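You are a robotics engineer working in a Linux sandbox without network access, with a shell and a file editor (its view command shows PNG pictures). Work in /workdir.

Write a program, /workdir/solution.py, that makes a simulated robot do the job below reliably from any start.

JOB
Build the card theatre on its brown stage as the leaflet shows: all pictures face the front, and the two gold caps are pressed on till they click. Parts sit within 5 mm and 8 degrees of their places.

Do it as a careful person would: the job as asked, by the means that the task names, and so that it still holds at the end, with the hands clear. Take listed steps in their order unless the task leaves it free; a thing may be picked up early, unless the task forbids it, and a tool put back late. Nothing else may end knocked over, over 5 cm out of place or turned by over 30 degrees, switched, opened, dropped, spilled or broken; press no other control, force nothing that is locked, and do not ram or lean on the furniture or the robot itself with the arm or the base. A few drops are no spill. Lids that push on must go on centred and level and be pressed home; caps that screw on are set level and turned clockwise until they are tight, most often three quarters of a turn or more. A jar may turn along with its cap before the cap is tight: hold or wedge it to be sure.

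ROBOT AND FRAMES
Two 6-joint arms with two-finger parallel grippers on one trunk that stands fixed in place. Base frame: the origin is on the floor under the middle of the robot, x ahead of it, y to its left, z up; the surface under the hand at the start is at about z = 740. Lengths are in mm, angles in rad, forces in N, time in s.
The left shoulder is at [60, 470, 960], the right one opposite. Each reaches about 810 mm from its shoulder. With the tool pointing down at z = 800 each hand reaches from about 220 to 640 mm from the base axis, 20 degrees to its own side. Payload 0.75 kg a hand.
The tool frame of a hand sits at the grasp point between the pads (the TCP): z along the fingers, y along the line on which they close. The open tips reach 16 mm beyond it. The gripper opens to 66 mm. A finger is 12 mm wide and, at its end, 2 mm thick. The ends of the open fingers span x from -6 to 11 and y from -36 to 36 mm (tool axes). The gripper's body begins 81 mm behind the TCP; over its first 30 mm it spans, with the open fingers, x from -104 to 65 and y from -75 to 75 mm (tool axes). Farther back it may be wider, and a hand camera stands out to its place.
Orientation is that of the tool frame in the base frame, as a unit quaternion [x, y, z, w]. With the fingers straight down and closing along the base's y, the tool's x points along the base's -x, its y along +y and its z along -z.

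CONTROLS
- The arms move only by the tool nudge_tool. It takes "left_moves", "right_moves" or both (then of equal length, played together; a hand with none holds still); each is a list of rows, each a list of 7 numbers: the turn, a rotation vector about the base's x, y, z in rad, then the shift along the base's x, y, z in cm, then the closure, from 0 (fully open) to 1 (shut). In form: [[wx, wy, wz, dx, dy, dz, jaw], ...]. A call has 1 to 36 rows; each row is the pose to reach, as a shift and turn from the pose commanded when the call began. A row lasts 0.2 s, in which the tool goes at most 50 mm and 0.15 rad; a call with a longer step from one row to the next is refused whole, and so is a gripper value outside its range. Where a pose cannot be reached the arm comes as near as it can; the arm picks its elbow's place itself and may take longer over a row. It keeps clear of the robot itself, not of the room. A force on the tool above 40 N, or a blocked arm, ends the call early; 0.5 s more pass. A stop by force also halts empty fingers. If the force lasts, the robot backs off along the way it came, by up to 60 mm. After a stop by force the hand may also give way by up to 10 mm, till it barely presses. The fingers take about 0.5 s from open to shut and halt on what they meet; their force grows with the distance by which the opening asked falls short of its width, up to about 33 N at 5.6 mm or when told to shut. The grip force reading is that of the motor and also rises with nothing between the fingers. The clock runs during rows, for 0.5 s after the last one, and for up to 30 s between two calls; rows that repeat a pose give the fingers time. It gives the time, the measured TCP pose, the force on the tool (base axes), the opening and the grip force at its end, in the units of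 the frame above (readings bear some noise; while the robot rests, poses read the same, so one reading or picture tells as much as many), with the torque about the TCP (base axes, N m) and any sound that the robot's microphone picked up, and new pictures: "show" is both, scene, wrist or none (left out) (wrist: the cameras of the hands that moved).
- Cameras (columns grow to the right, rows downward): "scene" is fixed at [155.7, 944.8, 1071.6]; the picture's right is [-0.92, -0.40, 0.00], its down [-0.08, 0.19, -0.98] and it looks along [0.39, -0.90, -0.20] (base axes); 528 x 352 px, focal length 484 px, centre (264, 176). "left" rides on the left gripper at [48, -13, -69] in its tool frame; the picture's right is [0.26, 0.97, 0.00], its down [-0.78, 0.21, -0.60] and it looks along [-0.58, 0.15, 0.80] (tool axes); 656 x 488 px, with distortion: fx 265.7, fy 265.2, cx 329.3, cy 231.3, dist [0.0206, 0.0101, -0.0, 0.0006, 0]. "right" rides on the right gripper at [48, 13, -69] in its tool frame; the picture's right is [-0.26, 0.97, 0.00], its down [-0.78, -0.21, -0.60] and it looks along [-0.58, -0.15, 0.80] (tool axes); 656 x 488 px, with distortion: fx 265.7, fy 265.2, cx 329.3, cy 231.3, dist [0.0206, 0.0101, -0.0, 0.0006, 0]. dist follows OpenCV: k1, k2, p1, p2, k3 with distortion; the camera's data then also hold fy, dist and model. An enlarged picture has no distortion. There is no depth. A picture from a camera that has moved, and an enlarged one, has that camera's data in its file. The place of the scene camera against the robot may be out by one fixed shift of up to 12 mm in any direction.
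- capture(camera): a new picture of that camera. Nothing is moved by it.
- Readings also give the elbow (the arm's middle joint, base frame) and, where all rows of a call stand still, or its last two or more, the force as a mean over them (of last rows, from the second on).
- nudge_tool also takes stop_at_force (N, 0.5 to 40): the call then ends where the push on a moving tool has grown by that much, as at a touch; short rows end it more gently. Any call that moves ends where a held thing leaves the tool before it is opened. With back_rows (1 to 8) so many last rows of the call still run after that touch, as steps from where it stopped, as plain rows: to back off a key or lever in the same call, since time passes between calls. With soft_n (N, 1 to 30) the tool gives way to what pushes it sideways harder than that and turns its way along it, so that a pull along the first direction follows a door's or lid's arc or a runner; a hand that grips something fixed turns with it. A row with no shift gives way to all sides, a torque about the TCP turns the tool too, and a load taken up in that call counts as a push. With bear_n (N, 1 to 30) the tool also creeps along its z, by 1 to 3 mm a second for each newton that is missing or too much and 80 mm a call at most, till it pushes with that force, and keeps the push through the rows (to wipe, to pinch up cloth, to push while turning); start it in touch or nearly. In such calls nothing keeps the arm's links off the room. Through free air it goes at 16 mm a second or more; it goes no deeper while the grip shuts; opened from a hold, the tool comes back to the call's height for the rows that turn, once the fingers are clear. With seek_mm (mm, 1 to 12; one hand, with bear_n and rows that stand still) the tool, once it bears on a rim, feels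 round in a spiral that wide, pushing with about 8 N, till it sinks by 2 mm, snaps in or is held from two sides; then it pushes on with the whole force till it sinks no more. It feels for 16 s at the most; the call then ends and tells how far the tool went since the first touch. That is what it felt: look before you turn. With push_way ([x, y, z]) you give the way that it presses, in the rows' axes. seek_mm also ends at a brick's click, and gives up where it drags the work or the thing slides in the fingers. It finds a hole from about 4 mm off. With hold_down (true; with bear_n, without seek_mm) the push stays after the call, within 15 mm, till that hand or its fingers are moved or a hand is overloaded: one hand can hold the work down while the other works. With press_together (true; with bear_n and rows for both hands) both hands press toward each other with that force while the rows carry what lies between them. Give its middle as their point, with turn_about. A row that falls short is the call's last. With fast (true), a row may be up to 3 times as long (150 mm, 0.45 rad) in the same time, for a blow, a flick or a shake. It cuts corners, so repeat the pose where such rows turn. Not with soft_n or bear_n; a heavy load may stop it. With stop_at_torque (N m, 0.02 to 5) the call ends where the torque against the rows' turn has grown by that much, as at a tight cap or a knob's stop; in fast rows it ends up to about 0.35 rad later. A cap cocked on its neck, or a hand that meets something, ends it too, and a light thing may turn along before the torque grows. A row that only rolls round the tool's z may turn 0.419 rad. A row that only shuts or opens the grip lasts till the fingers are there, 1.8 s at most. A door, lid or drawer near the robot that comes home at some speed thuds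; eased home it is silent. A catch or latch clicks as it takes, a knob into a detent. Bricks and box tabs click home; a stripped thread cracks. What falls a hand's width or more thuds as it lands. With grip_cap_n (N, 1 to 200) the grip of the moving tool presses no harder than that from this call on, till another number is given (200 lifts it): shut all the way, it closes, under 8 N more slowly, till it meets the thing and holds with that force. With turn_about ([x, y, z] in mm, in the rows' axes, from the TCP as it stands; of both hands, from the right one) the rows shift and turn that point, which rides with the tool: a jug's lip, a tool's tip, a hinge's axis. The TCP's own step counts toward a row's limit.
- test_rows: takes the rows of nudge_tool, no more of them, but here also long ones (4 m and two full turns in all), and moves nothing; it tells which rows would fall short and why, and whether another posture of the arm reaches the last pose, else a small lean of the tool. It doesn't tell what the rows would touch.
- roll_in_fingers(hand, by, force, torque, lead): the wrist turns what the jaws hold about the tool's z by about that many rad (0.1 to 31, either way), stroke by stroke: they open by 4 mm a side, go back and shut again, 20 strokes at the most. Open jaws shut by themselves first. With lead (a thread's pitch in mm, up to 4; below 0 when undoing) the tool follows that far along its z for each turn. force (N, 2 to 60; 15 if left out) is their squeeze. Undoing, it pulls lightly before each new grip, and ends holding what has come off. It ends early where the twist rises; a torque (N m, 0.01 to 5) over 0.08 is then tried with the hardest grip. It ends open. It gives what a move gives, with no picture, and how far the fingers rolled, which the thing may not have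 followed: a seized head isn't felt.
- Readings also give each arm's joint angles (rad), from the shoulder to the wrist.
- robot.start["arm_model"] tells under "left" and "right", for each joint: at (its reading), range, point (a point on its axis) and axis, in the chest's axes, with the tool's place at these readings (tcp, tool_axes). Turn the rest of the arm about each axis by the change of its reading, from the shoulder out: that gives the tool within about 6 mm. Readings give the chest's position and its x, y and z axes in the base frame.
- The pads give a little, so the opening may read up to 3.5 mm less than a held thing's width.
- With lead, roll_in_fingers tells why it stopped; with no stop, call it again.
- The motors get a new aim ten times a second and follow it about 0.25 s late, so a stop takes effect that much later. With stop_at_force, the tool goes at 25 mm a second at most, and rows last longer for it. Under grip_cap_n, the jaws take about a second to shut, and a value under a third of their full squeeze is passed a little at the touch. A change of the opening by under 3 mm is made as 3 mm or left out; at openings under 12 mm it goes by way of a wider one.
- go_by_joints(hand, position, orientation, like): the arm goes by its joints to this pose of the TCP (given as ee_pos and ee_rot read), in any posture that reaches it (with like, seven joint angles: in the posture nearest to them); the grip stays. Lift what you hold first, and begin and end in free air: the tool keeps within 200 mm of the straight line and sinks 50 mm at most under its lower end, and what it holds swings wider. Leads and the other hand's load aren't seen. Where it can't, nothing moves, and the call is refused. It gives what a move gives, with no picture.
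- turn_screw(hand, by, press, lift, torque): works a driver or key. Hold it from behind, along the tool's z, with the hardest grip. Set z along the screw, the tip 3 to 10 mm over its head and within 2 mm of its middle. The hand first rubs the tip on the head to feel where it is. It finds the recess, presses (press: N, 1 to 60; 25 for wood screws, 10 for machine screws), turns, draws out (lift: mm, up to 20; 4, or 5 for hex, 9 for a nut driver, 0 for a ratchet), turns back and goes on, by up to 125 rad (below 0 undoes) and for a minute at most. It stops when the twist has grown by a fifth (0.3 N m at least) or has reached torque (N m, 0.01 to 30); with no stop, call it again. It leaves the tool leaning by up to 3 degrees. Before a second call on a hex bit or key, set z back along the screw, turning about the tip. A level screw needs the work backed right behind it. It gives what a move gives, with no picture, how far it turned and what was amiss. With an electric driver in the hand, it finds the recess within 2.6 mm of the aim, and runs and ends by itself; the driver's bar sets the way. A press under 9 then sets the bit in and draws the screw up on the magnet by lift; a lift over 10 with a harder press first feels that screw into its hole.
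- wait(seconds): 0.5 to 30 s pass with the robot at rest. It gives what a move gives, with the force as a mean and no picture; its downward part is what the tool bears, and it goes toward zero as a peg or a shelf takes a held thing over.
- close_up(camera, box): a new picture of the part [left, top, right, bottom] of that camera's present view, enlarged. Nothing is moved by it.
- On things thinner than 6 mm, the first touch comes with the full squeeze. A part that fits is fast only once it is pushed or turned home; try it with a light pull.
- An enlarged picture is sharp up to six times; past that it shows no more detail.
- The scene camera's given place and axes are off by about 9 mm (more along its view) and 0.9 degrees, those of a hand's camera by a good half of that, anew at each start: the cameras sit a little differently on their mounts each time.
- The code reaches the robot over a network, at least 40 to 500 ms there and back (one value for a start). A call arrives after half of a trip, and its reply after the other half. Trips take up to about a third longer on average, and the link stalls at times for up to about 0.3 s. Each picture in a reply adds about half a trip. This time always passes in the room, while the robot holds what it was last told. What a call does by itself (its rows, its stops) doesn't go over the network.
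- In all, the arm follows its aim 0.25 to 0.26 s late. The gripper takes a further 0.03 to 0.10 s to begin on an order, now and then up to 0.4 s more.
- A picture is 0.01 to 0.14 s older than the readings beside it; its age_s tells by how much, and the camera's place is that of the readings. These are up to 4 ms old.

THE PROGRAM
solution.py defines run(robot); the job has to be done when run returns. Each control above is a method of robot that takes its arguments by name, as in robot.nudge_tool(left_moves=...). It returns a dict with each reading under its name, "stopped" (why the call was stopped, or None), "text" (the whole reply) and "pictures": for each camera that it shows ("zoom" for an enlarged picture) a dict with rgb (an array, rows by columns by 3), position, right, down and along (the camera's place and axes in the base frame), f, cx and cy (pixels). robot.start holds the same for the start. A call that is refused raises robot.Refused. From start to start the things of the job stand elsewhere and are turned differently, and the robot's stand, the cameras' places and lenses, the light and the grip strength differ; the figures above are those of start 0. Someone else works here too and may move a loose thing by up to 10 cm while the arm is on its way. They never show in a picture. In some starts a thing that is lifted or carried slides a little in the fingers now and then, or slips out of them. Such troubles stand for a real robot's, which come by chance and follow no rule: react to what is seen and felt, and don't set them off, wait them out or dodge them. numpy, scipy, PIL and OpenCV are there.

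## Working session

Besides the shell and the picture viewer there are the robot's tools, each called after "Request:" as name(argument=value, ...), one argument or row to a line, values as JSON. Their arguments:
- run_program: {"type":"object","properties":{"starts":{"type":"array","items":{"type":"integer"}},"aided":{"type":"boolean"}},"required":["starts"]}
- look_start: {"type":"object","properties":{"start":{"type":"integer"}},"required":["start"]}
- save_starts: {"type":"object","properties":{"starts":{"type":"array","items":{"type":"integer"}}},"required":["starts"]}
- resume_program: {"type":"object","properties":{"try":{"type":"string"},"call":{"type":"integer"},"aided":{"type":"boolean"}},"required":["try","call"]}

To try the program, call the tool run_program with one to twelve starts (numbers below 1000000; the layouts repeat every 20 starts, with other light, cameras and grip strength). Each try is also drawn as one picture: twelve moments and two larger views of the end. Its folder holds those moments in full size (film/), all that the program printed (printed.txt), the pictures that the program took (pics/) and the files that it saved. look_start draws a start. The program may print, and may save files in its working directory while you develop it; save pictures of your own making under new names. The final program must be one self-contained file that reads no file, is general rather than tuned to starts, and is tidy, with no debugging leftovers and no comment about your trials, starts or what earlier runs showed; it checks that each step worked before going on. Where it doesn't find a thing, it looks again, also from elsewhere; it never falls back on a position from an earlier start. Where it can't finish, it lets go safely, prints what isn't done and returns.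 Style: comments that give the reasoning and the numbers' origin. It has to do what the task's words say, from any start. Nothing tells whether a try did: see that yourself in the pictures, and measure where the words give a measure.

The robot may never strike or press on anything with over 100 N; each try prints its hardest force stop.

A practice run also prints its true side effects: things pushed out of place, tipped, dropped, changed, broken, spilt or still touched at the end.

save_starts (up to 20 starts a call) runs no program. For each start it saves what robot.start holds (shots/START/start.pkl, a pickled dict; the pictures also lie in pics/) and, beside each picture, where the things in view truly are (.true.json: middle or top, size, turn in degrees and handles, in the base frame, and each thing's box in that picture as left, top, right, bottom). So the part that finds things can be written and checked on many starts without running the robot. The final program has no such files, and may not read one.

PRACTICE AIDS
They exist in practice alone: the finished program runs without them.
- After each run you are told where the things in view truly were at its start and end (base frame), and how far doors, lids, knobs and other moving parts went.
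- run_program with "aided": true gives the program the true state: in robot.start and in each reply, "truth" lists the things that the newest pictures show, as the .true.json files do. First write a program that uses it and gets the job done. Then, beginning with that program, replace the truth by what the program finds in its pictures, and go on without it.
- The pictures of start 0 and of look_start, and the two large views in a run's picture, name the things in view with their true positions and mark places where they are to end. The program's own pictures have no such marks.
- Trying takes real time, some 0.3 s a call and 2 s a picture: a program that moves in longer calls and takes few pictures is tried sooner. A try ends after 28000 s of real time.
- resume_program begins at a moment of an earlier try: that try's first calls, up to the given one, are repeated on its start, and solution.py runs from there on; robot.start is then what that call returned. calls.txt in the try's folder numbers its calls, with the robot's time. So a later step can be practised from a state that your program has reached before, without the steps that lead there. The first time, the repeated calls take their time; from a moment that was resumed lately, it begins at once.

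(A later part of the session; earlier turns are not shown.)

```bash
cd /workdir && cat src/25_parts.py src/55_plan.py
```

```text
# ----------------------------------------------------------------------------------------------
# The parts. A card's frame has the origin in the middle of its lower edge and the kit's axes when
# the card stands upright with its picture to the front. Outlines are (to the right, up) in mm.
# ----------------------------------------------------------------------------------------------

def oval(u, v, half_width, half_height=None, corners=16, phase=0.0):
    a = 2 * np.pi * (np.arange(corners) + phase) / corners
    return np.c_[u + half_width * np.cos(a), v + (half_height or half_width) * np.sin(a)]


def mirrored(*right_half, u=0.0):
    """The outline whose right half is given from the bottom up."""
    half = np.array(right_half, float)
    return np.r_[half, (half * [-1, 1])[half[:, 0] > 0][::-1]] + [u, 0]


def notch(u, top, depth, mouth=4):
    """A V-mouthed notch in a top edge, from right to left."""
    side = [(4.6, top), (1.3, top - mouth), (1.3, top - depth)]
    return [(u + du, v) for du, v in side] + [(u - du, v) for du, v in side[::-1]]


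def heel(u):
    """The chamfered lower right corner of a card."""
    return [(u - 2, 0), (u, 3)]


class Part:
    """pose: where it was last seen, in the kit's frame; goal: its place; entry: how far it sinks in there.

    ends: the two ends of the edge that it rests on; play: how far off they may be, across and along that edge,
    when it is lowered (about half of what its place's bevels take in); sway: how far that place has shifted
    toward the back because the walls lean.
    """
    pose, built, sway, free_lean, bevel, slotted = None, False, 0.0, np.pi / 2, 1.5, False
    leeway = (3.5, 3.5, 2.5)
    # Up to this lean a card goes all the way into its slot.
    UPRIGHT = 3 * DEG

    def __init__(self, name, goal, entry, ends):
        self.name, self.goal, self.on_stage, self.entry = name, goal, goal, entry
        self.ends = np.array([ends, np.multiply(ends, [1, -1, 1])], float)
        self.seat = self.ends.mean(0)

    def above_goal(self, height, lean=0.0):
        """Its pose with the seat that high above the mouth of its place, leaning toward its picture's side."""
        return shifted(self.goal, (self.sway, 0, self.entry + height)) @ turn_about(self.seat, -lean * EY)

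    def sinks(self, lean):
        """How deep it is lowered before it is let go. Below its bevel, a slot is 0.6 mm wider than a card."""
        return min(self.entry - 1.5, self.bevel + 0.6 / max(lean, 1e-3))

    def between_fingers(self, T):
        """The pose in the tool frame that shut fingers give it, if they found it at T."""
        return shifted(T, -apply(T, self.middle)[1] * EY)

    def off_mouth(self, T):
        """For both ends at the pose T: how far across, along and above the mouth of its place they are."""
        return apply(inv(self.above_goal(0)) @ T, self.ends) - self.ends

    def in_place(self, T):
        """The job allows 5 mm and 8 degrees; the rest is a margin for the error of a fit."""
        off = apply(T, self.middle) - apply(self.goal, self.middle)
        return (np.abs(off) < self.leeway).all() and np.linalg.norm(step_between(self.goal, T)[3:]) < 7 * DEG


class Card(Part):
    """A 2 mm card, given as coloured polygons (counter-clockwise) that are painted in their order."""
    PIXELS_PER_MM = 4
    thickness, opening, most_lean, play, slotted = 2.0, 15.0, 40 * DEG, (0.9, 1.5), True

    def __init__(self, name, goal, entry, shapes, ends=None):
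        shapes = [(colour, np.asarray(outline, float)) for colour, outline in shapes]
        corners = np.concatenate([outline for _, outline in shapes])
        self.low, self.high = corners.min(0) - 30, corners.max(0) + 30
        self.middle = np.array([0, 0, corners[:, 1].max() / 2])
        self.foot = np.abs(corners[corners[:, 1] < 8, 0]).max()
        super().__init__(name, goal, entry, ends or (0, self.foot - 2, 0))
        layers = np.zeros(self._cell(self.high)[::-1] + 1, np.uint8)
        for i, (_, outline) in enumerate(shapes):
            cv2.fillPoly(layers, [self._cell(outline).astype(np.int32)], i + 1)
        self.field = (ndimage.distance_transform_edt(layers == 0) - ndimage.distance_transform_edt(layers))
        self.field /= self.PIXELS_PER_MM
        colours = np.array([[np.nan] * 3] + [colour for colour, _ in shapes])
        lines = []
        for colour, outline in shapes:
            outline = np.c_[-np.ones(len(outline)), -outline[:, 0], outline[:, 1]]
            for a, b in zip(outline, np.roll(outline, -1, 0)):
                lines.append(Edges.line(a, b, unit(np.cross(b - a, EX)), colour, spacing=1.2, trim=0.4))
        edges = Edges(lines)
        inner, edges.outer = (colours[self._look_up(layers, edges.point + s * edges.inward)] for s in (0.55, -0.55))
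        self.front = edges.pick((inner == edges.inner).all(1) & (inner != edges.outer).any(1))
        self.rim = self.front.pick(np.isnan(self.front.outer[:, 0]))
        self.points = self.rim.point[np.unique(self.rim.point // 6, axis=0, return_index=True)[1]] * [0, 1, 1]
        self.radius = np.linalg.norm(self.points - self.middle, axis=1).max()

    def _cell(self, flat):
        return np.round((np.clip(flat, self.low, self.high) - self.low) * self.PIXELS_PER_MM).astype(int)

    def _look_up(self, table, points):
        cell = self._cell(points[..., 1:] * [-1, 1])
        return table[cell[..., 1], cell[..., 0]]

    def outside(self, points):
        """How far outside the outline points lie, seen from the front; below 0 inside."""
        flat = points[..., 1:] * [-1, 1]
        return self._look_up(self.field, points) + np.linalg.norm(flat - np.clip(flat, self.low, self.high), axis=-1)

    def distance(self, points):
        return np.hypot(np.maximum(self.outside(points), 0), np.maximum(np.abs(points[..., 0]) - 1, 0))

    def between_fingers(self, T):
        sine = np.cross(T[:3, 0], EY) * np.sign(T[1, 0])
        return super().between_fingers(turn_about(PINCH, unit(sine) * np.arcsin(np.linalg.norm(sine))) @ T)

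    def hides(self, eye, points):
        hidden = np.zeros(len(points), bool)
        for x in (-2, 0, 2):
            share = (x - points[:, 0]) / (eye[0] - points[:, 0] + 1e-9)
            hidden |= (share > 0) & (share < 1) & (self.outside(points + share[:, None] * (eye - points)) < 1.5)
        return hidden

    def edges(self, eye):
        edges = self.front.pick(unit(eye - self.front.point)[:, 0] < -0.04)
        # The cut edge is pale. Where it shows beside a pale picture, the outline is that of the card's back.
        merged = np.isnan(edges.outer[:, 0]) & (edges.inner[:, 1] > 200) & (edges.inner[:, 0] > edges.inner[:, 2])
        edges.point[merged & (((eye - edges.point) * edges.inward).sum(1) < 0), 0] = 1
        return edges

    def grips(self, sign):
        """Tool poses in the card's frame that pinch it flat, with the camera on the lower side, and their costs."""
        depths = np.arange(-150.0, 150)
        # The part of the fingers that presses, with a margin for missing the aim.
        pad = np.array([(x, 0, z) for x in (-7, -4, 0, 4, 7) for z in (2, -1, -4, -7, -10)])
        for tilt in np.arange(0, 81, 8) * DEG:
            R = rot(-sign * tilt * EX) @ rot_z(-sign * 90 * DEG) @ FINGERS_DOWN
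            for aside in np.arange(-120, 121, 3 if self.radius < 60 else 6):
                line = self.middle + aside * R[:, 0] + depths[:, None] * R[:, 2]
                inside = np.flatnonzero(self.outside(line) < 0)
                for pinch in line[inside[0] + np.array([7, 11, 16, 23])] if len(inside) else ():
                    bare = (self.outside(pinch + pad @ R.T) > 0).mean()
                    # Far from the middle, friction in a slot would turn the card in the fingers.
                    if bare < 0.4:
                        yield pose(pinch - R @ PINCH, R), 3 * bare + 0.5 * (pinch[1] / 50) ** 2


class Wall(Card):
    """A card that carries the roof. Walls and roof may sway until they are straightened at the end."""
    leeway = (10, 3.5, 2.5)
    # How far its slot lets its notches sway to either side.
    SWAY = 6.5


class RoofCard(Card):
    play, bevel, slotted, leeway = (1.5, 1.5), 4.0, False, Wall.leeway


class Rail(RoofCard):
    most_lean = Part.UPRIGHT


class Bunting(RoofCard):
    """It hangs by its ears, so it rights itself."""
    most_lean = 22 * DEG


class Cap(Part):
    """A domed cap; its frame has the origin in the middle of its open end."""
    GOLD = (190, 140, 40)
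    # Radius and height along its side.
    PROFILE = np.array([(9, 0), (9, 4), (9, 8), (9, 11), (7.6, 14.5), (5, 17), (0, 18)], float)
    middle, radius, foot, thickness = np.array([0, 0, 9.0]), 13.0, 4.0, 18.0
    opening, most_lean, play = 36.0, 0.0, (0.6, 0.6)
    points = np.r_[np.c_[oval(0, 0, 9), np.zeros(16)], [(0, 0, 18)]]

    def distance(self, points):
        return np.hypot(np.maximum(np.hypot(points[..., 0], points[..., 1]) - 9, 0),
                        np.maximum(np.abs(points[..., 2] - 9) - 9, 0))

    def hides(self, eye, points):
        way = unit(eye - points)
        along = np.maximum(((self.middle - points) * way).sum(1), 0)
        return np.linalg.norm(points + along[:, None] * way - self.middle, axis=1) < self.radius

    def edges(self, eye):
        """Its outline as seen from the eye: the convex hull of rings round it."""
        rings = np.concatenate([np.c_[oval(0, 0, r, corners=48), np.full(48, z)] for r, z in self.PROFILE])
        sight = unit(self.middle - eye)
        across = np.linalg.svd(sight[None])[2][1:]
        flat = (rings - eye) @ across.T / ((rings - eye) @ sight)[:, None]
        hull = rings[cv2.convexHull(1000 * flat.astype(np.float32), returnPoints=False).ravel()]
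        lines = []
        for a, b in zip(hull, np.roll(hull, -1, 0)):
            inward = np.cross(b - a, unit(a - eye))
            if np.linalg.norm(inward) > 0.3:
                lines.append(Edges.line(a, b, unit(inward) * np.sign(inward @ (self.middle - a)), self.GOLD,
                                        spacing=1.0, trim=0))
        return Edges(lines)

    def grips(self, sign):
        for turn in np.arange(-45, 91, 15) * DEG:
            for tilt in np.arange(0, 49, 4) * DEG:
                R = rot_z(-sign * turn) @ rot_y(-tilt) @ FINGERS_DOWN
                yield pose(9 * EZ - R @ (PINCH - 4 * EZ), R), 0.3 * abs(turn - 15 * DEG)


SLOT_DEPTH, NOTCH_DEPTH, EAR_NOTCH, WALL_HEIGHT, RAIL_HEIGHT, EAR_HEIGHT = 14.0, 9.0, 7.0, 135.0, 27.0, 24.0
# From the roof's middle to the walls and to the rails.
WALL_X, RAIL_Y = 63.0, 78.0


def waves(colour, count, top):
    middles = 20 * np.arange(count)[::-1] - 10 * (count - 1)
    crest = ((10, -5.6), (8, -2.7), (3.1, -0.5), (-3.1, -0.5), (-8, -2.7))
    outline = mirrored(*heel(10 * count), *[(u + du, top + dv) for u in middles for du, dv in crest if u + du >= 0])
    foam = mirrored((0, -5.4), (4, -5.8), (7.9, -7.8), (7, -5.6), (4, -3.8), (0, -3.2))
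    return [(colour, outline)] + [((225, 235, 230), foam + (u, top)) for u in middles]


def duck():
    outline = [(-10, 3), (-8, 0), *heel(10), (10, 29.3), (15.8, 34.6), (15.8, 41), (13.2, 43.8), (15.7, 44.7),
               (19.1, 49), (19.1, 54.5), (15.7, 59), (10.6, 60.6), (5.6, 59), (2.4, 54.5), (2.4, 48.3), (0, 48.7),
               (-10, 46.8), (-13.6, 43.7), (-22, 50), (-16, 38), (-16, 34.6), (-10, 29.3)]
    return [((240, 185, 30), outline), ((245, 120, 35), [(19.1, 48.5), (26.5, 49.8), (19.1, 54)]),
            ((205, 140, 20), oval(-2, 38, 9, 5))]


def frog():
    green = (70, 135, 50)
    return ([(green, mirrored(*heel(8), (8, 28.4), (14.2, 34.5), (14.2, 42), (9, 47.5), (0, 50.2))),
             ((175, 200, 120), oval(0, 34, 7, 5))]
            + [(colour, oval(u, 50.2, r, corners=n, phase=0.5)) for u in (-7, 7)
               for colour, r, n in ((green, 5, 8), ((215, 215, 200), 3.6, 16), ((35, 32, 25), 1.8, 12))])


def boat():
    return [((210, 208, 192), mirrored(*heel(14), (14, 49.5), (0, 74))),
            ((190, 50, 40), mirrored((14, 36), (24, 49.5)))]


def reeds():
    stalks = ((-11, 68.7), (0, 60.7), (11, 53))
    outline = [(-17, 3), (-15, 0), *heel(17), (17, 50), (15, 59), (11, 63.5), (7, 59), (5.5, 50), (4, 67), (0, 71.3),
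               (-4, 67), (-5.5, 53), (-7, 75), (-11, 79.3), (-15, 75), (-17, 52)]
    return ([((75, 140, 55), outline)] + [((50, 80, 35), mirrored((0.7, 4), (0.7, v), u=u)) for u, v in stalks]
            + [((125, 80, 45), oval(u, v, 3, 8)) for u, v in stalks])


def tree(crown, dots):
    return ([((135, 85, 48), mirrored(*heel(11), (11, 60))), (crown, oval(0, 74, 22, corners=12, phase=0.5)),
             (crown, mirrored((0, 51), (6, 51.8), (11, 53.8), (11, 60)))]
            + [(dots, oval(u, v, 2.9)) for u, v in oval(0, 74, 13, corners=6, phase=0.287)])


def backdrop():
    top = [(100, WALL_HEIGHT)] + notch(RAIL_Y, WALL_HEIGHT, NOTCH_DEPTH)
    return [((185, 220, 238), mirrored((100, 40), *top)),
            ((120, 185, 70), [(-100, 40), (100, 40), (100, 55), (80, 59.6), (60, 61), (40, 59.6), (22, 56), (11, 52),
                              (0, 58.7), (-25, 66.8), (-50, 69.4), (-75, 66.8), (-100, 58.7)]),
            ((60, 135, 190), mirrored(*heel(80), (80, 15.3), (100, 15.3), (100, 40)))]


def arch():
    return ([((225, 55, 45), mirrored((0, 100), (40, 100), (65, 70), (65, 3), (67, 0), *heel(95), (95, 15.3),
                                      (100, 15.3), (100, WALL_HEIGHT), *notch(RAIL_Y, WALL_HEIGHT, NOTCH_DEPTH))),
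             ((250, 200, 70), mirrored((100, 108), (100, 111)))]
            + [((250, 200, 70), oval(u, 120, 3)) for u in range(-60, 61, 15)])


def rail():
    under = [(u, -v) for u, v in notch(WALL_X, 0, NOTCH_DEPTH, 5)[::-1]]
    return [((125, 82, 48), mirrored(*under, (78, 0), (78, RAIL_HEIGHT), *notch(21, RAIL_HEIGHT, EAR_NOTCH)))]


def bunting(colour, flags):
    return ([(colour, mirrored(*heel(75), (75, EAR_HEIGHT), (90, EAR_HEIGHT), (90, 38)))]
            + [(flags, mirrored((0, 4), (7, 22), u=u)) for u in range(-63, 64, 18)])


def leaflet():
    """The parts in the order of the leaflet's steps, with their places."""
    floor = STAGE_TOP - SLOT_DEPTH
    rails = floor + WALL_HEIGHT - 2 * NOTCH_DEPTH

    def slotted(name, row, y, shapes, kind=Card):
        return kind(name, pose((STAGE_ROWS[row], y, floor)), SLOT_DEPTH, shapes)

    def hung(name, row, shapes):
        goal = pose((STAGE_ROWS[row], 0, rails + RAIL_HEIGHT - EAR_NOTCH - EAR_HEIGHT))
        return Bunting(name, goal, EAR_NOTCH, shapes, (0, RAIL_Y, EAR_HEIGHT))

    def roof(name, s):
        goal = pose((STAGE_ROWS[3], s * RAIL_Y, rails), rot_z(s * 90 * DEG))
        return Rail(name, goal, 2 * NOTCH_DEPTH, rail(), (0, WALL_X, 0))

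    def cap(name, s):
        return Cap(name, pose((PEG[0], s * PEG[1], APRON_TOP)), PEG[2] - APRON_TOP, (0, 0, 0))

    return [cap("right cap", -1), cap("left cap", 1),
            slotted("blue waves", 1, 0, waves((50, 110, 190), 5, 30)),
            slotted("teal waves", 4, 0, waves((50, 160, 140), 4, 38)),
            slotted("boat", 5, -8, boat()), slotted("frog", 2, -30, frog()), slotted("duck", 2, 22, duck()),
            slotted("left reeds", 3, 58, reeds()), slotted("right reeds", 3, -58, reeds()),
            slotted("autumn tree", 5, -58, tree((245, 125, 40), (220, 55, 45))),
            slotted("blossom tree", 5, 50, tree((245, 160, 185), (250, 250, 245))),
            slotted("backdrop", 6, 0, backdrop(), Wall), slotted("arch", 0, 0, arch(), Wall),
            roof("right rail", -1), roof("left rail", 1),
            hung("purple bunting", 4, bunting((140, 80, 155), (235, 170, 30))),
            hung("cream bunting", 2, bunting((235, 220, 165), (205, 50, 40)))]

# ----------------------------------------------------------------------------------------------
# Choosing hands and grips
# ----------------------------------------------------------------------------------------------

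LEANS = np.arange(0, 41) * DEG
LEANING = np.array([pose(rotation=rot_y(-lean)) for lean in LEANS])
SKEWING = {sign: np.array([turn_about(PINCH, -sign * lean * EX) for lean in LEANS]) for sign in (-1, 1)}
PADS = np.array([finger_corner(1, 0, near, 0, back) for near in (0, 1) for back in range(0, 50, 2)]) * [1, 0, 1]


class Hold:
    """One way for a hand to hold a part. grip: the tool's pose in the part's frame.

    Fingers that pinch a card flat have their wrist in the card's plane, and the rear rows can lie beyond its
    reach. Then the fingers take the card a little askew, and bring it to its slot leaning toward the robot.
    The costs only rank the holds; 1 stands for a drawback like a lean of 10 degrees.
    """

    def __init__(self, scene, hand, part, grip, cost=0.0):
        self.scene, self.hand, self.part, self.grip = scene, hand, part, grip
        self.pinch, self.cost = apply(grip, PINCH), cost + 0.4 * (1 + grip[2, 2]) + 0.7 * scene.whim()
        # Fingers that are askew twist the card, and that would jam a short one in its slot.
        most_askew = min(part.most_lean, int(np.interp(self.pinch[2], (60, 120), (4, 25))) * DEG)
        self.askew, self.taking = self.least_lean(part.pose @ grip @ SKEWING[hand.sign], 15, most_askew, most_askew)
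        self.lean, self.placing = self.least_lean(part.above_goal(0) @ pose(part.seat) @ LEANING @ pose(-part.seat) @ grip,
                                                  8, min(part.free_lean, part.most_lean), part.most_lean)

    @property
    def opening(self):
        """Fingers that are askew need more room, over the 25 mm by which they may overlap the card."""
        return self.part.opening + round(25 * self.askew)

    @property
    def wedged(self):
        """Whether the card leans too much to go all the way into its slot."""
        return self.part.slotted and self.lean > self.part.UPRIGHT

    def least_lean(self, tools, rise, wanted, most):
        """The first of LEANS whose tool pose is in reach. To keep within the lean wanted, the arm stretches more."""
        stretch = self.hand.stretch(np.array([pose(z * EZ) for z in (-8, rise, -4, rise / 2)])[:, None] @ tools)
        within = (stretch.max(0) <= Hand.STRETCH) | (stretch[2:].max(0) <= Hand.UTMOST) & (LEANS > wanted - 0.99 * DEG)
        first = (within | (LEANS > most - 0.99 * DEG)).argmax()
        return LEANS[first], tools[first]

    def tool_for(self, height):
        """Where the tool must be for the part, as it really lies in the fingers, to be that high above its place."""
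        return self.part.above_goal(height, self.lean) @ inv(self.hand.grip)

    def strain(self, T):
        stretch = self.hand.stretch(T)
        if stretch > Hand.UTMOST:
            return np.inf
        return 0.5 * (max(stretch - 560, 0) / 35) ** 2 + 0.4 * max(stretch - Hand.STRETCH, 0)

    def crowding(self, T):
        """A cost for having little room at a pose."""
        body = self.hand.body(self.part.opening)
        bulk = body[body[:, 3] > 5]
        room = min(self.scene.clearance(self.hand.balls(T, body), self.part),
                   (self.part.distance(apply(self.grip, bulk[:, :3])) - bulk[:, 3]).min())
        return (max(12 - room, 0) / 9) ** 2 if room > 1.5 and self.hand.at_ease(T) else np.inf

    def cost_to_take(self, roughly=False):
        if self.hand.load or self.hand.other.load:
            return 0 if self.hand.load else np.inf
        # The twist grows with the length over which the fingers overlap the card; at its very edge they slip off.
        twist = 0.5 + self.overlap() / 15 + max(7 + self.part.outside(self.pinch), 0) / 2 if self.askew else 0
        cost = twist * (self.askew / (10 * DEG)) ** 2 + self.strain(self.taking)
        return cost if roughly else cost + self.crowding(self.taking)

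    def cost_to_place(self, roughly=False):
        part = self.part
        cost = (self.lean / (10 * DEG)) ** 2 + 0.5 * (self.lean > part.UPRIGHT) + self.strain(self.placing)
        cost += 4 * max(self.lean - part.free_lean, 0) / DEG
        return cost if roughly else cost + self.crowding(part.above_goal(-part.sinks(self.lean), self.lean) @ self.grip)

    def cost_of_both(self, roughly=False):
        return self.cost_to_take(roughly) + self.cost_to_place(roughly)

    def overlap(self):
        """How far above the fingers' ends the card reaches between them."""
        pads = apply(self.grip, PADS)
        return np.ptp(np.r_[pads[self.part.distance(pads) == 0, 2], self.pinch[2]])

    def covering(self):
        body = self.hand.body(self.part.opening + 6)
        return np.c_[apply(self.grip, body[:, :3]), body[:, 3]]


def by_cost(holds, cost, most=np.inf):
    """Yields (cost, hold), the cheapest first. cost(hold, True) is quick to work out and never too high."""
    queue = [(hold.cost + cost(hold, True), True, i) for i, hold in enumerate(holds)]
    heapq.heapify(queue)
    while queue and queue[0][0] < most:
        least, rough, i = heapq.heappop(queue)
        if rough:
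            heapq.heappush(queue, (holds[i].cost + cost(holds[i], False), False, i))
        else:
            yield least, holds[i]


def plan(scene, part):
    """The holds that bring a part to its place: one, or two if it is better passed to the other hand."""
    part.free_lean = scene.free_lean(part)
    holds = [[Hold(scene, hand, part, *grip) for grip in ([[inv(hand.grip)]] if hand.load else part.grips(hand.sign))]
             for hand in scene.hands]
    # However poor the hold that a hand has got already, it is better than none.
    held = next(((30, some[0]) for some in holds if some[0].hand.load), (np.inf, None))
    best, hold = next(by_cost(holds[0] + holds[1], Hold.cost_of_both), held)
    way, passing = [hold], 3.0
    for givers, takers in (holds, holds[::-1]) if isinstance(part, Card) else ():
        # The two hands come from either side, which keeps their motors apart.
        givers, takers = ([h for h in some if h.grip[2, 2] > -0.95] for some in (givers, takers))
        givers = [(a, giver, giver.covering()) for a, giver in by_cost(givers, Hold.cost_to_take, best - passing)]
        for b, taker in by_cost(takers, Hold.cost_to_place) if givers else ():
            if passing + givers[0][0] + b >= best:
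                break
            covered = taker.covering()
            for a, giver, balls in givers:
                if passing + a + b >= best:
                    break
                room = gap_between(balls, covered) if np.linalg.norm(giver.pinch - taker.pinch) > 8 else 0
                cost = passing + a + b + (max(12 - room, 0) / 6) ** 2
                if room > 5 and cost < best:
                    best, way = cost, [giver, taker]
    if best == np.inf:
        raise Setback(f"no hand can bring the {part.name} to its place")
    return way
```

```bash
cd /workdir && cat src/40_arm.py src/45_hand.py
```

```text
# ----------------------------------------------------------------------------------------------
# One arm, in the terms of its own readings
# ----------------------------------------------------------------------------------------------

class Setback(Exception):
    """A step didn't work out."""


class Arm:
    """Moves an arm so that its reading, not just its command, gets where it should.

    A joint sags under the arm's weight, and follows its command only once that is ahead by more than its
    friction allows. Both are added to the commands.
    """
    # Fitted to commands and readings in free air: rad per mm of the weight's lever, and rad to either side.
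    SAG = np.array([0, 41, 36, 95, 65, 0]) * 1e-6
    PLAY = np.array([5.2, 14.3, 9.2, 3.6, 2.6, 6.0]) * 1e-3
    # The straight arm's wrist is 605.8 mm from the shoulder; a row beyond that would end its call.
    LONGEST = 604.5

    def __init__(self, robot, side):
        self.robot, self.side = robot, side
        self.sign = 1 if side == "left" else -1
        self.signs = np.array([-self.sign, 1, 1, -self.sign, 1, -self.sign])
        model = robot.start["arm_model"][side]
        self.shoulder = np.round(robot.start["chest position"]) + model["point"][1]
        self.jaw, self.aim, self.other = 0.0, None, None
        self.note(robot.start)

    def call(self, control, **arguments):
        """An arm at rest creeps, so both arms take in every reply."""
        reply = control(**arguments)
        self.note(reply)
        self.other.note(reply)

    def note(self, reply):
        """Take in a reading. The angles come in steps of 1.5 mrad, so they are refined with the tool's pose."""
        self.reply, self.gap = reply, reply[self.side + "_finger_gap"]
        q = np.array(reply[self.side + "_joint angles"])[[0, 1, 3, 4, 5, 6]] * self.signs
        read = pose(reply[self.side + "_ee_pos"], Rotation.from_quat(reply[self.side + "_ee_rot"]).as_matrix())
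        T, noise = forward(self.shoulder, q), np.array([0.1] * 3 + [0.001] * 3)
        J = np.array([step_between(T, forward(self.shoulder, q + 1e-5 * e)) / noise / 1e-5 for e in np.eye(6)])
        self.q = q + np.linalg.solve(J @ J.T + np.eye(6) / 0.0006 ** 2, J @ (step_between(T, read) / noise))
        self.pose = forward(self.shoulder, self.q)

    def heard(self):
        return " ".join(line for line in self.reply["text"].splitlines() if line.startswith("heard"))

    def sag(self, q):
        def height(angles):
            return apply(forward(self.shoulder, angles), -100 * EZ)[2]

        return self.SAG * (np.array([height(q + 1e-4 * e) for e in np.eye(6)]) - height(q)) / 1e-4

    def within_reach(self, T):
        wrist = T[:3, 3] - WRIST_TO_TCP * T[:3, 2] - self.shoulder
        return shifted(T, -unit(wrist) * max(np.linalg.norm(wrist) - self.LONGEST, 0))

    def set_aim(self):
        """Rows count from the commanded pose, which no reading tells; a move by the joints sets it."""
        self.aim = self.within_reach(forward(self.shoulder, self.q + self.sag(self.q)))
        self.call(self.robot.go_by_joints, hand=self.side, position=self.aim[:3, 3].tolist(),
                  orientation=Rotation.from_matrix(self.aim[:3, :3]).as_quat().tolist(),
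                  like=list(self.reply[self.side + "_joint angles"]))

    def relax(self):
        """Push down with no more than friction can hold, so that the hand stays put when the fingers open."""
        self.send(line_to(self.aim, shifted(forward(self.shoulder, self.q + self.sag(self.q)), -5 * EZ), 48, 0.145))

    def send(self, aims, **options):
        """Command these poses, one row each. Returns whether they all ran."""
        for first in range(0, len(aims), 36):
            some = [self.within_reach(T) for T in aims[first:first + 36]]
            steps = [step_between(self.aim, T) for T in some]
            rows = [np.r_[s[3:], s[:3] / 10, self.jaw].tolist() for s in steps]
            self.call(self.robot.nudge_tool, **{self.side + "_moves": rows}, **options)
            self.aim = some[-1]
            if self.reply["stopped"] or "bear_n" in options:
                self.aim = self.pose
                return False
            if "out of reach" in self.reply["text"]:
                self.set_aim()
                return False
        return True

    def follow(self, poses, insist=0.0, **options):
        """Make the reading pass through these poses, one row each.

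        insist: the share of the joints' present lag beyond their play that is taken to last.
        """
        aims, q = [self.aim], self.q
        lag = inverse(self.shoulder, self.aim) - q - self.sag(q)
        ahead = np.clip(lag, -self.PLAY, self.PLAY)
        extra = insist * (lag - ahead)
        for T in poses:
            turn = inverse(self.shoulder, T) - q
            share = np.clip(np.abs(turn) / 0.0007 - 0.3, 0, 1)
            q, ahead = q + turn, ahead + share * (np.sign(turn) * self.PLAY - ahead)
            # A nearly straight arm overshoots unless a row changes the elbow's bend by less than a quarter.
            mm = np.clip(40 * (q[2] - STRAIGHT_ELBOW) ** 2, 6, 48)
            aims += line_to(aims[-1], forward(self.shoulder, q + self.sag(q) + ahead + extra), mm, 0.145)
        return self.send(aims[1:], **options)


def line_to(A, B, mm, rad):
    """Poses from A (left out) straight to B, at most so far apart."""
    step = step_between(A, B)
    n = int(max(np.linalg.norm(step[:3]) / mm, np.linalg.norm(step[3:]) / rad)) + 1
    return [moved(A, step * k / n) for k in range(1, n + 1)]

# ----------------------------------------------------------------------------------------------
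# The hands, in the kit's frame
# ----------------------------------------------------------------------------------------------

class Calibration:
    """A Kalman filter, fed by every picture, for what ties the readings to the kit's frame.

    The state: a step of the kit's pose, then for each arm the errors of its six joint readings and a step of
    its tool. The wrist's readings are out by some degrees, the other joints' by about half a degree.
    """
    ARM = [0.009] * 3 + [0.035] * 3 + [1.0] * 3 + [0.006] * 3
    # What such a model leaves unexplained from one posture to the next.
    REST = np.array([0.5] * 3 + [0.002] * 3)

    def __init__(self):
        self.kit, self.state = pose((500, 0, MAT_HEIGHT)), np.zeros(30)
        self.covariance = np.diag(np.array([30, 30, 6, 0.003, 0.003, 0.08] + 2 * self.ARM) ** 2)

    def kit_pose(self):
        return moved(self.kit, self.state[:6])


class Hand(Arm):
    """An arm with its fingers and camera.

    load: the part that it holds; grip: that part's pose in the tool frame; doubt: by how many rad the part may
    have turned in the fingers since it was last seen.
    """
    # Distances between shoulder and wrist: for moving about, for steering finely, and for need. Beyond that, the
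    # friction in the nearly straight arm reads as a force that stops it.
    EASY, STRETCH, UTMOST = 590.0, 595.0, 600.0
    # The shoulder's range ends a little above the level; below, the reach is less by this much for each mm.
    LOW = 0.25

    def __init__(self, robot, side, calibration):
        super().__init__(robot, side)
        self.calibration, self.own = calibration, slice(6, 18) if side == "left" else slice(18, 30)
        picture = robot.start["pictures"][side]
        u, _, v = np.linalg.svd(np.array([picture["right"], picture["down"], picture["along"]]).T)
        self.mount = inv(self.pose) @ pose(picture["position"], u @ v)
        self.rest, self.rest_at = np.zeros(6), np.zeros(3)
        self.load, self.grip, self.doubt = None, None, 0.0

    def true_pose(self, state):
        own = state[self.own]
        return (inv(moved(self.calibration.kit, state[:6])) @ forward(self.shoulder, self.q + own[:6])
                @ moved(np.eye(4), own[6:]))

    def rest_near(self, T):
        """What the last picture showed beyond the model; it holds only near where it was taken."""
        return self.rest * np.exp(-(np.linalg.norm(T[:3, 3] - self.rest_at) / 80) ** 2)

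    @property
    def tool(self):
        T = self.true_pose(self.calibration.state)
        return moved(T, self.rest_near(T))

    def in_base(self, T):
        return self.calibration.kit_pose() @ T @ inv(moved(np.eye(4), self.calibration.state[self.own][6:]))

    def joints_for(self, T):
        return inverse(self.shoulder, self.in_base(moved(T, -self.rest_near(T)))) - self.calibration.state[self.own][:6]

    def to_wrist(self, T):
        """From the shoulder to the wrist, for one tool pose or many."""
        wrist = inv(moved(np.eye(4), self.calibration.state[self.own][6:])) @ (0, 0, -WRIST_TO_TCP, 1)
        return (T @ wrist)[..., :3] - apply(inv(self.calibration.kit_pose()), self.shoulder)

    def stretch(self, T):
        """The wrist's distance from the shoulder. A low one counts as farther."""
        wrist = self.to_wrist(T)
        return np.linalg.norm(wrist, axis=-1) + self.LOW * np.maximum(20 - wrist[..., 2], 0)

    def drawn_in(self, T, reach=EASY):
        """T brought within reach: by a turn about its lower end, short of a straight wrist, and the rest by a shift."""
        pivot = apply(T @ self.grip, self.load.seat) if self.load else apply(T, PINCH)
        for _ in range(20):
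            if self.stretch(T) <= self.EASY or self.joints_for(T)[4] < 0.3:
                break
            axis = -EY if self.load else unit(np.cross(T[:3, 2], unit(self.to_wrist(T)) - self.LOW * EZ))
            T = turn_about(pivot, DEG * axis) @ T
        return shifted(T, -unit(self.to_wrist(T) * [1, 1, 0]) * max(self.stretch(T) - reach, 0))

    def at_ease(self, T):
        """Whether a pose is well inside the joints' ranges and away from the straight wrist."""
        q = self.joints_for(T)
        return (self.stretch(T) < self.UTMOST + 2 and np.linalg.norm(self.to_wrist(T)[:2]) > 150 and q[1] < 1.19
                and abs(q[3]) < 2.4 and 0.2 < q[4] < 2.12 and abs(q[5]) < 2.9)

    def move(self, poses, **options):
        if not self.follow([forward(self.shoulder, self.joints_for(T)) for T in poses], **options):
            raise Setback(f"the {self.side} arm was stopped")

    def go_straight(self, T, mm=6):
        self.move(line_to(self.tool, T, mm, mm / 150))

    def steer(self, T, near_enough, tries=8):
        """Aim at a nearby pose again and again; friction leaves each try about a millimetre off."""
        for _ in range(tries):
            if near_enough():
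                return True
            self.move([T, T], insist=0.5)
        return near_enough()

    def creep(self, poses, there):
        """Go on from pose to pose until there() holds. Unlike steering, this never turns back."""
        for T in poses:
            if there():
                return True
            self.move([T, T])
        return there()

    def settle_at(self, T, mm):
        """Make up for friction at the end of a move. What is left of over 9 mm isn't due to friction."""
        def off():
            return np.linalg.norm(apply(self.tool, PINCH) - apply(T, PINCH))

        if off() > 9:
            raise Setback(f"something is in the {self.side} hand's way")
        self.steer(T, lambda: off() < mm, 4)

    def open_to(self, gap, **options):
        self.jaw = 1 - gap / OPENING
        self.send([self.aim], **options)

    def rest_a_moment(self):
        self.call(self.robot.wait, seconds=0.5)

    @functools.lru_cache(64)
    def body(self, gap):
        """Balls (x, y, z, radius) that cover the hand, in the tool's frame."""
        fingers = [(*np.mean([finger_corner(s, gap, n, outside, back) for n in near], 0), 0.05 * back)
                   for s in (-1, 1) for back in (0, 4, 8, 14, 21, 30, 40, 50) for outside in (0, 1)
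                   for near in ([0], [1], [0, 1])]
        knuckles = [(x, s * (gap / 2 + 13), z, 14) for s in (-1, 1) for x in (-11, 11) for z in (-44, -60)]
        rail = [(x, y, -86, 19) for x in (-6, 6) for y in range(-60, 61, 15)]
        camera = [(50, -13 * self.sign, -78, 17), (30, -13 * self.sign, -82, 10)]
        housing = [(x, y, z, 27) for x, z in ((-85, -112), (-62, -124)) for y in (-5, 5)]
        wrist = [(-6, 0, z, 35) for z in range(-200, -119, 20)]
        return np.array(fingers + knuckles + rail + camera + housing + wrist)

    def laden_body(self):
        body = np.concatenate([self.body(gap) for gap in {round(self.gap), round(OPENING * (1 - self.jaw))}])
        if not self.load:
            return body
        points = apply(self.grip, self.load.points)
        return np.r_[body, np.c_[points, 1 + self.doubt * np.linalg.norm(points - PINCH, axis=1)]]

    def balls(self, T=None, body=None):
        """The hand and forearm in the kit's frame."""
        T, body = self.tool if T is None else T, self.body(round(self.gap)) if body is None else body
        elbow, wrist, _ = arm_points(self.shoulder, inverse(self.shoulder, self.in_base(T)))
        forearm = apply(inv(self.calibration.kit_pose()), np.linspace(wrist, elbow, 9))
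        return np.r_[np.c_[apply(T, body[:, :3]), body[:, 3]], np.c_[forearm, np.full(9, 38)]]


def gap_between(a, b):
    return (cdist(a[:, :3], b[:, :3]) - a[:, 3:] - b[:, 3]).min()


def behind_balls(eye, points, balls):
    way, far = unit(points - eye), np.linalg.norm(points - eye, axis=1)
    centres = balls[:, :3] - eye
    along = way @ centres.T
    near_ray = (centres ** 2).sum(1) - along ** 2 < (balls[:, 3] + np.clip(3 + 2 * balls[:, 3], 0, 6)) ** 2
    return (near_ray & (along > 0) & (along < far[:, None] + 3)).any(1)
```

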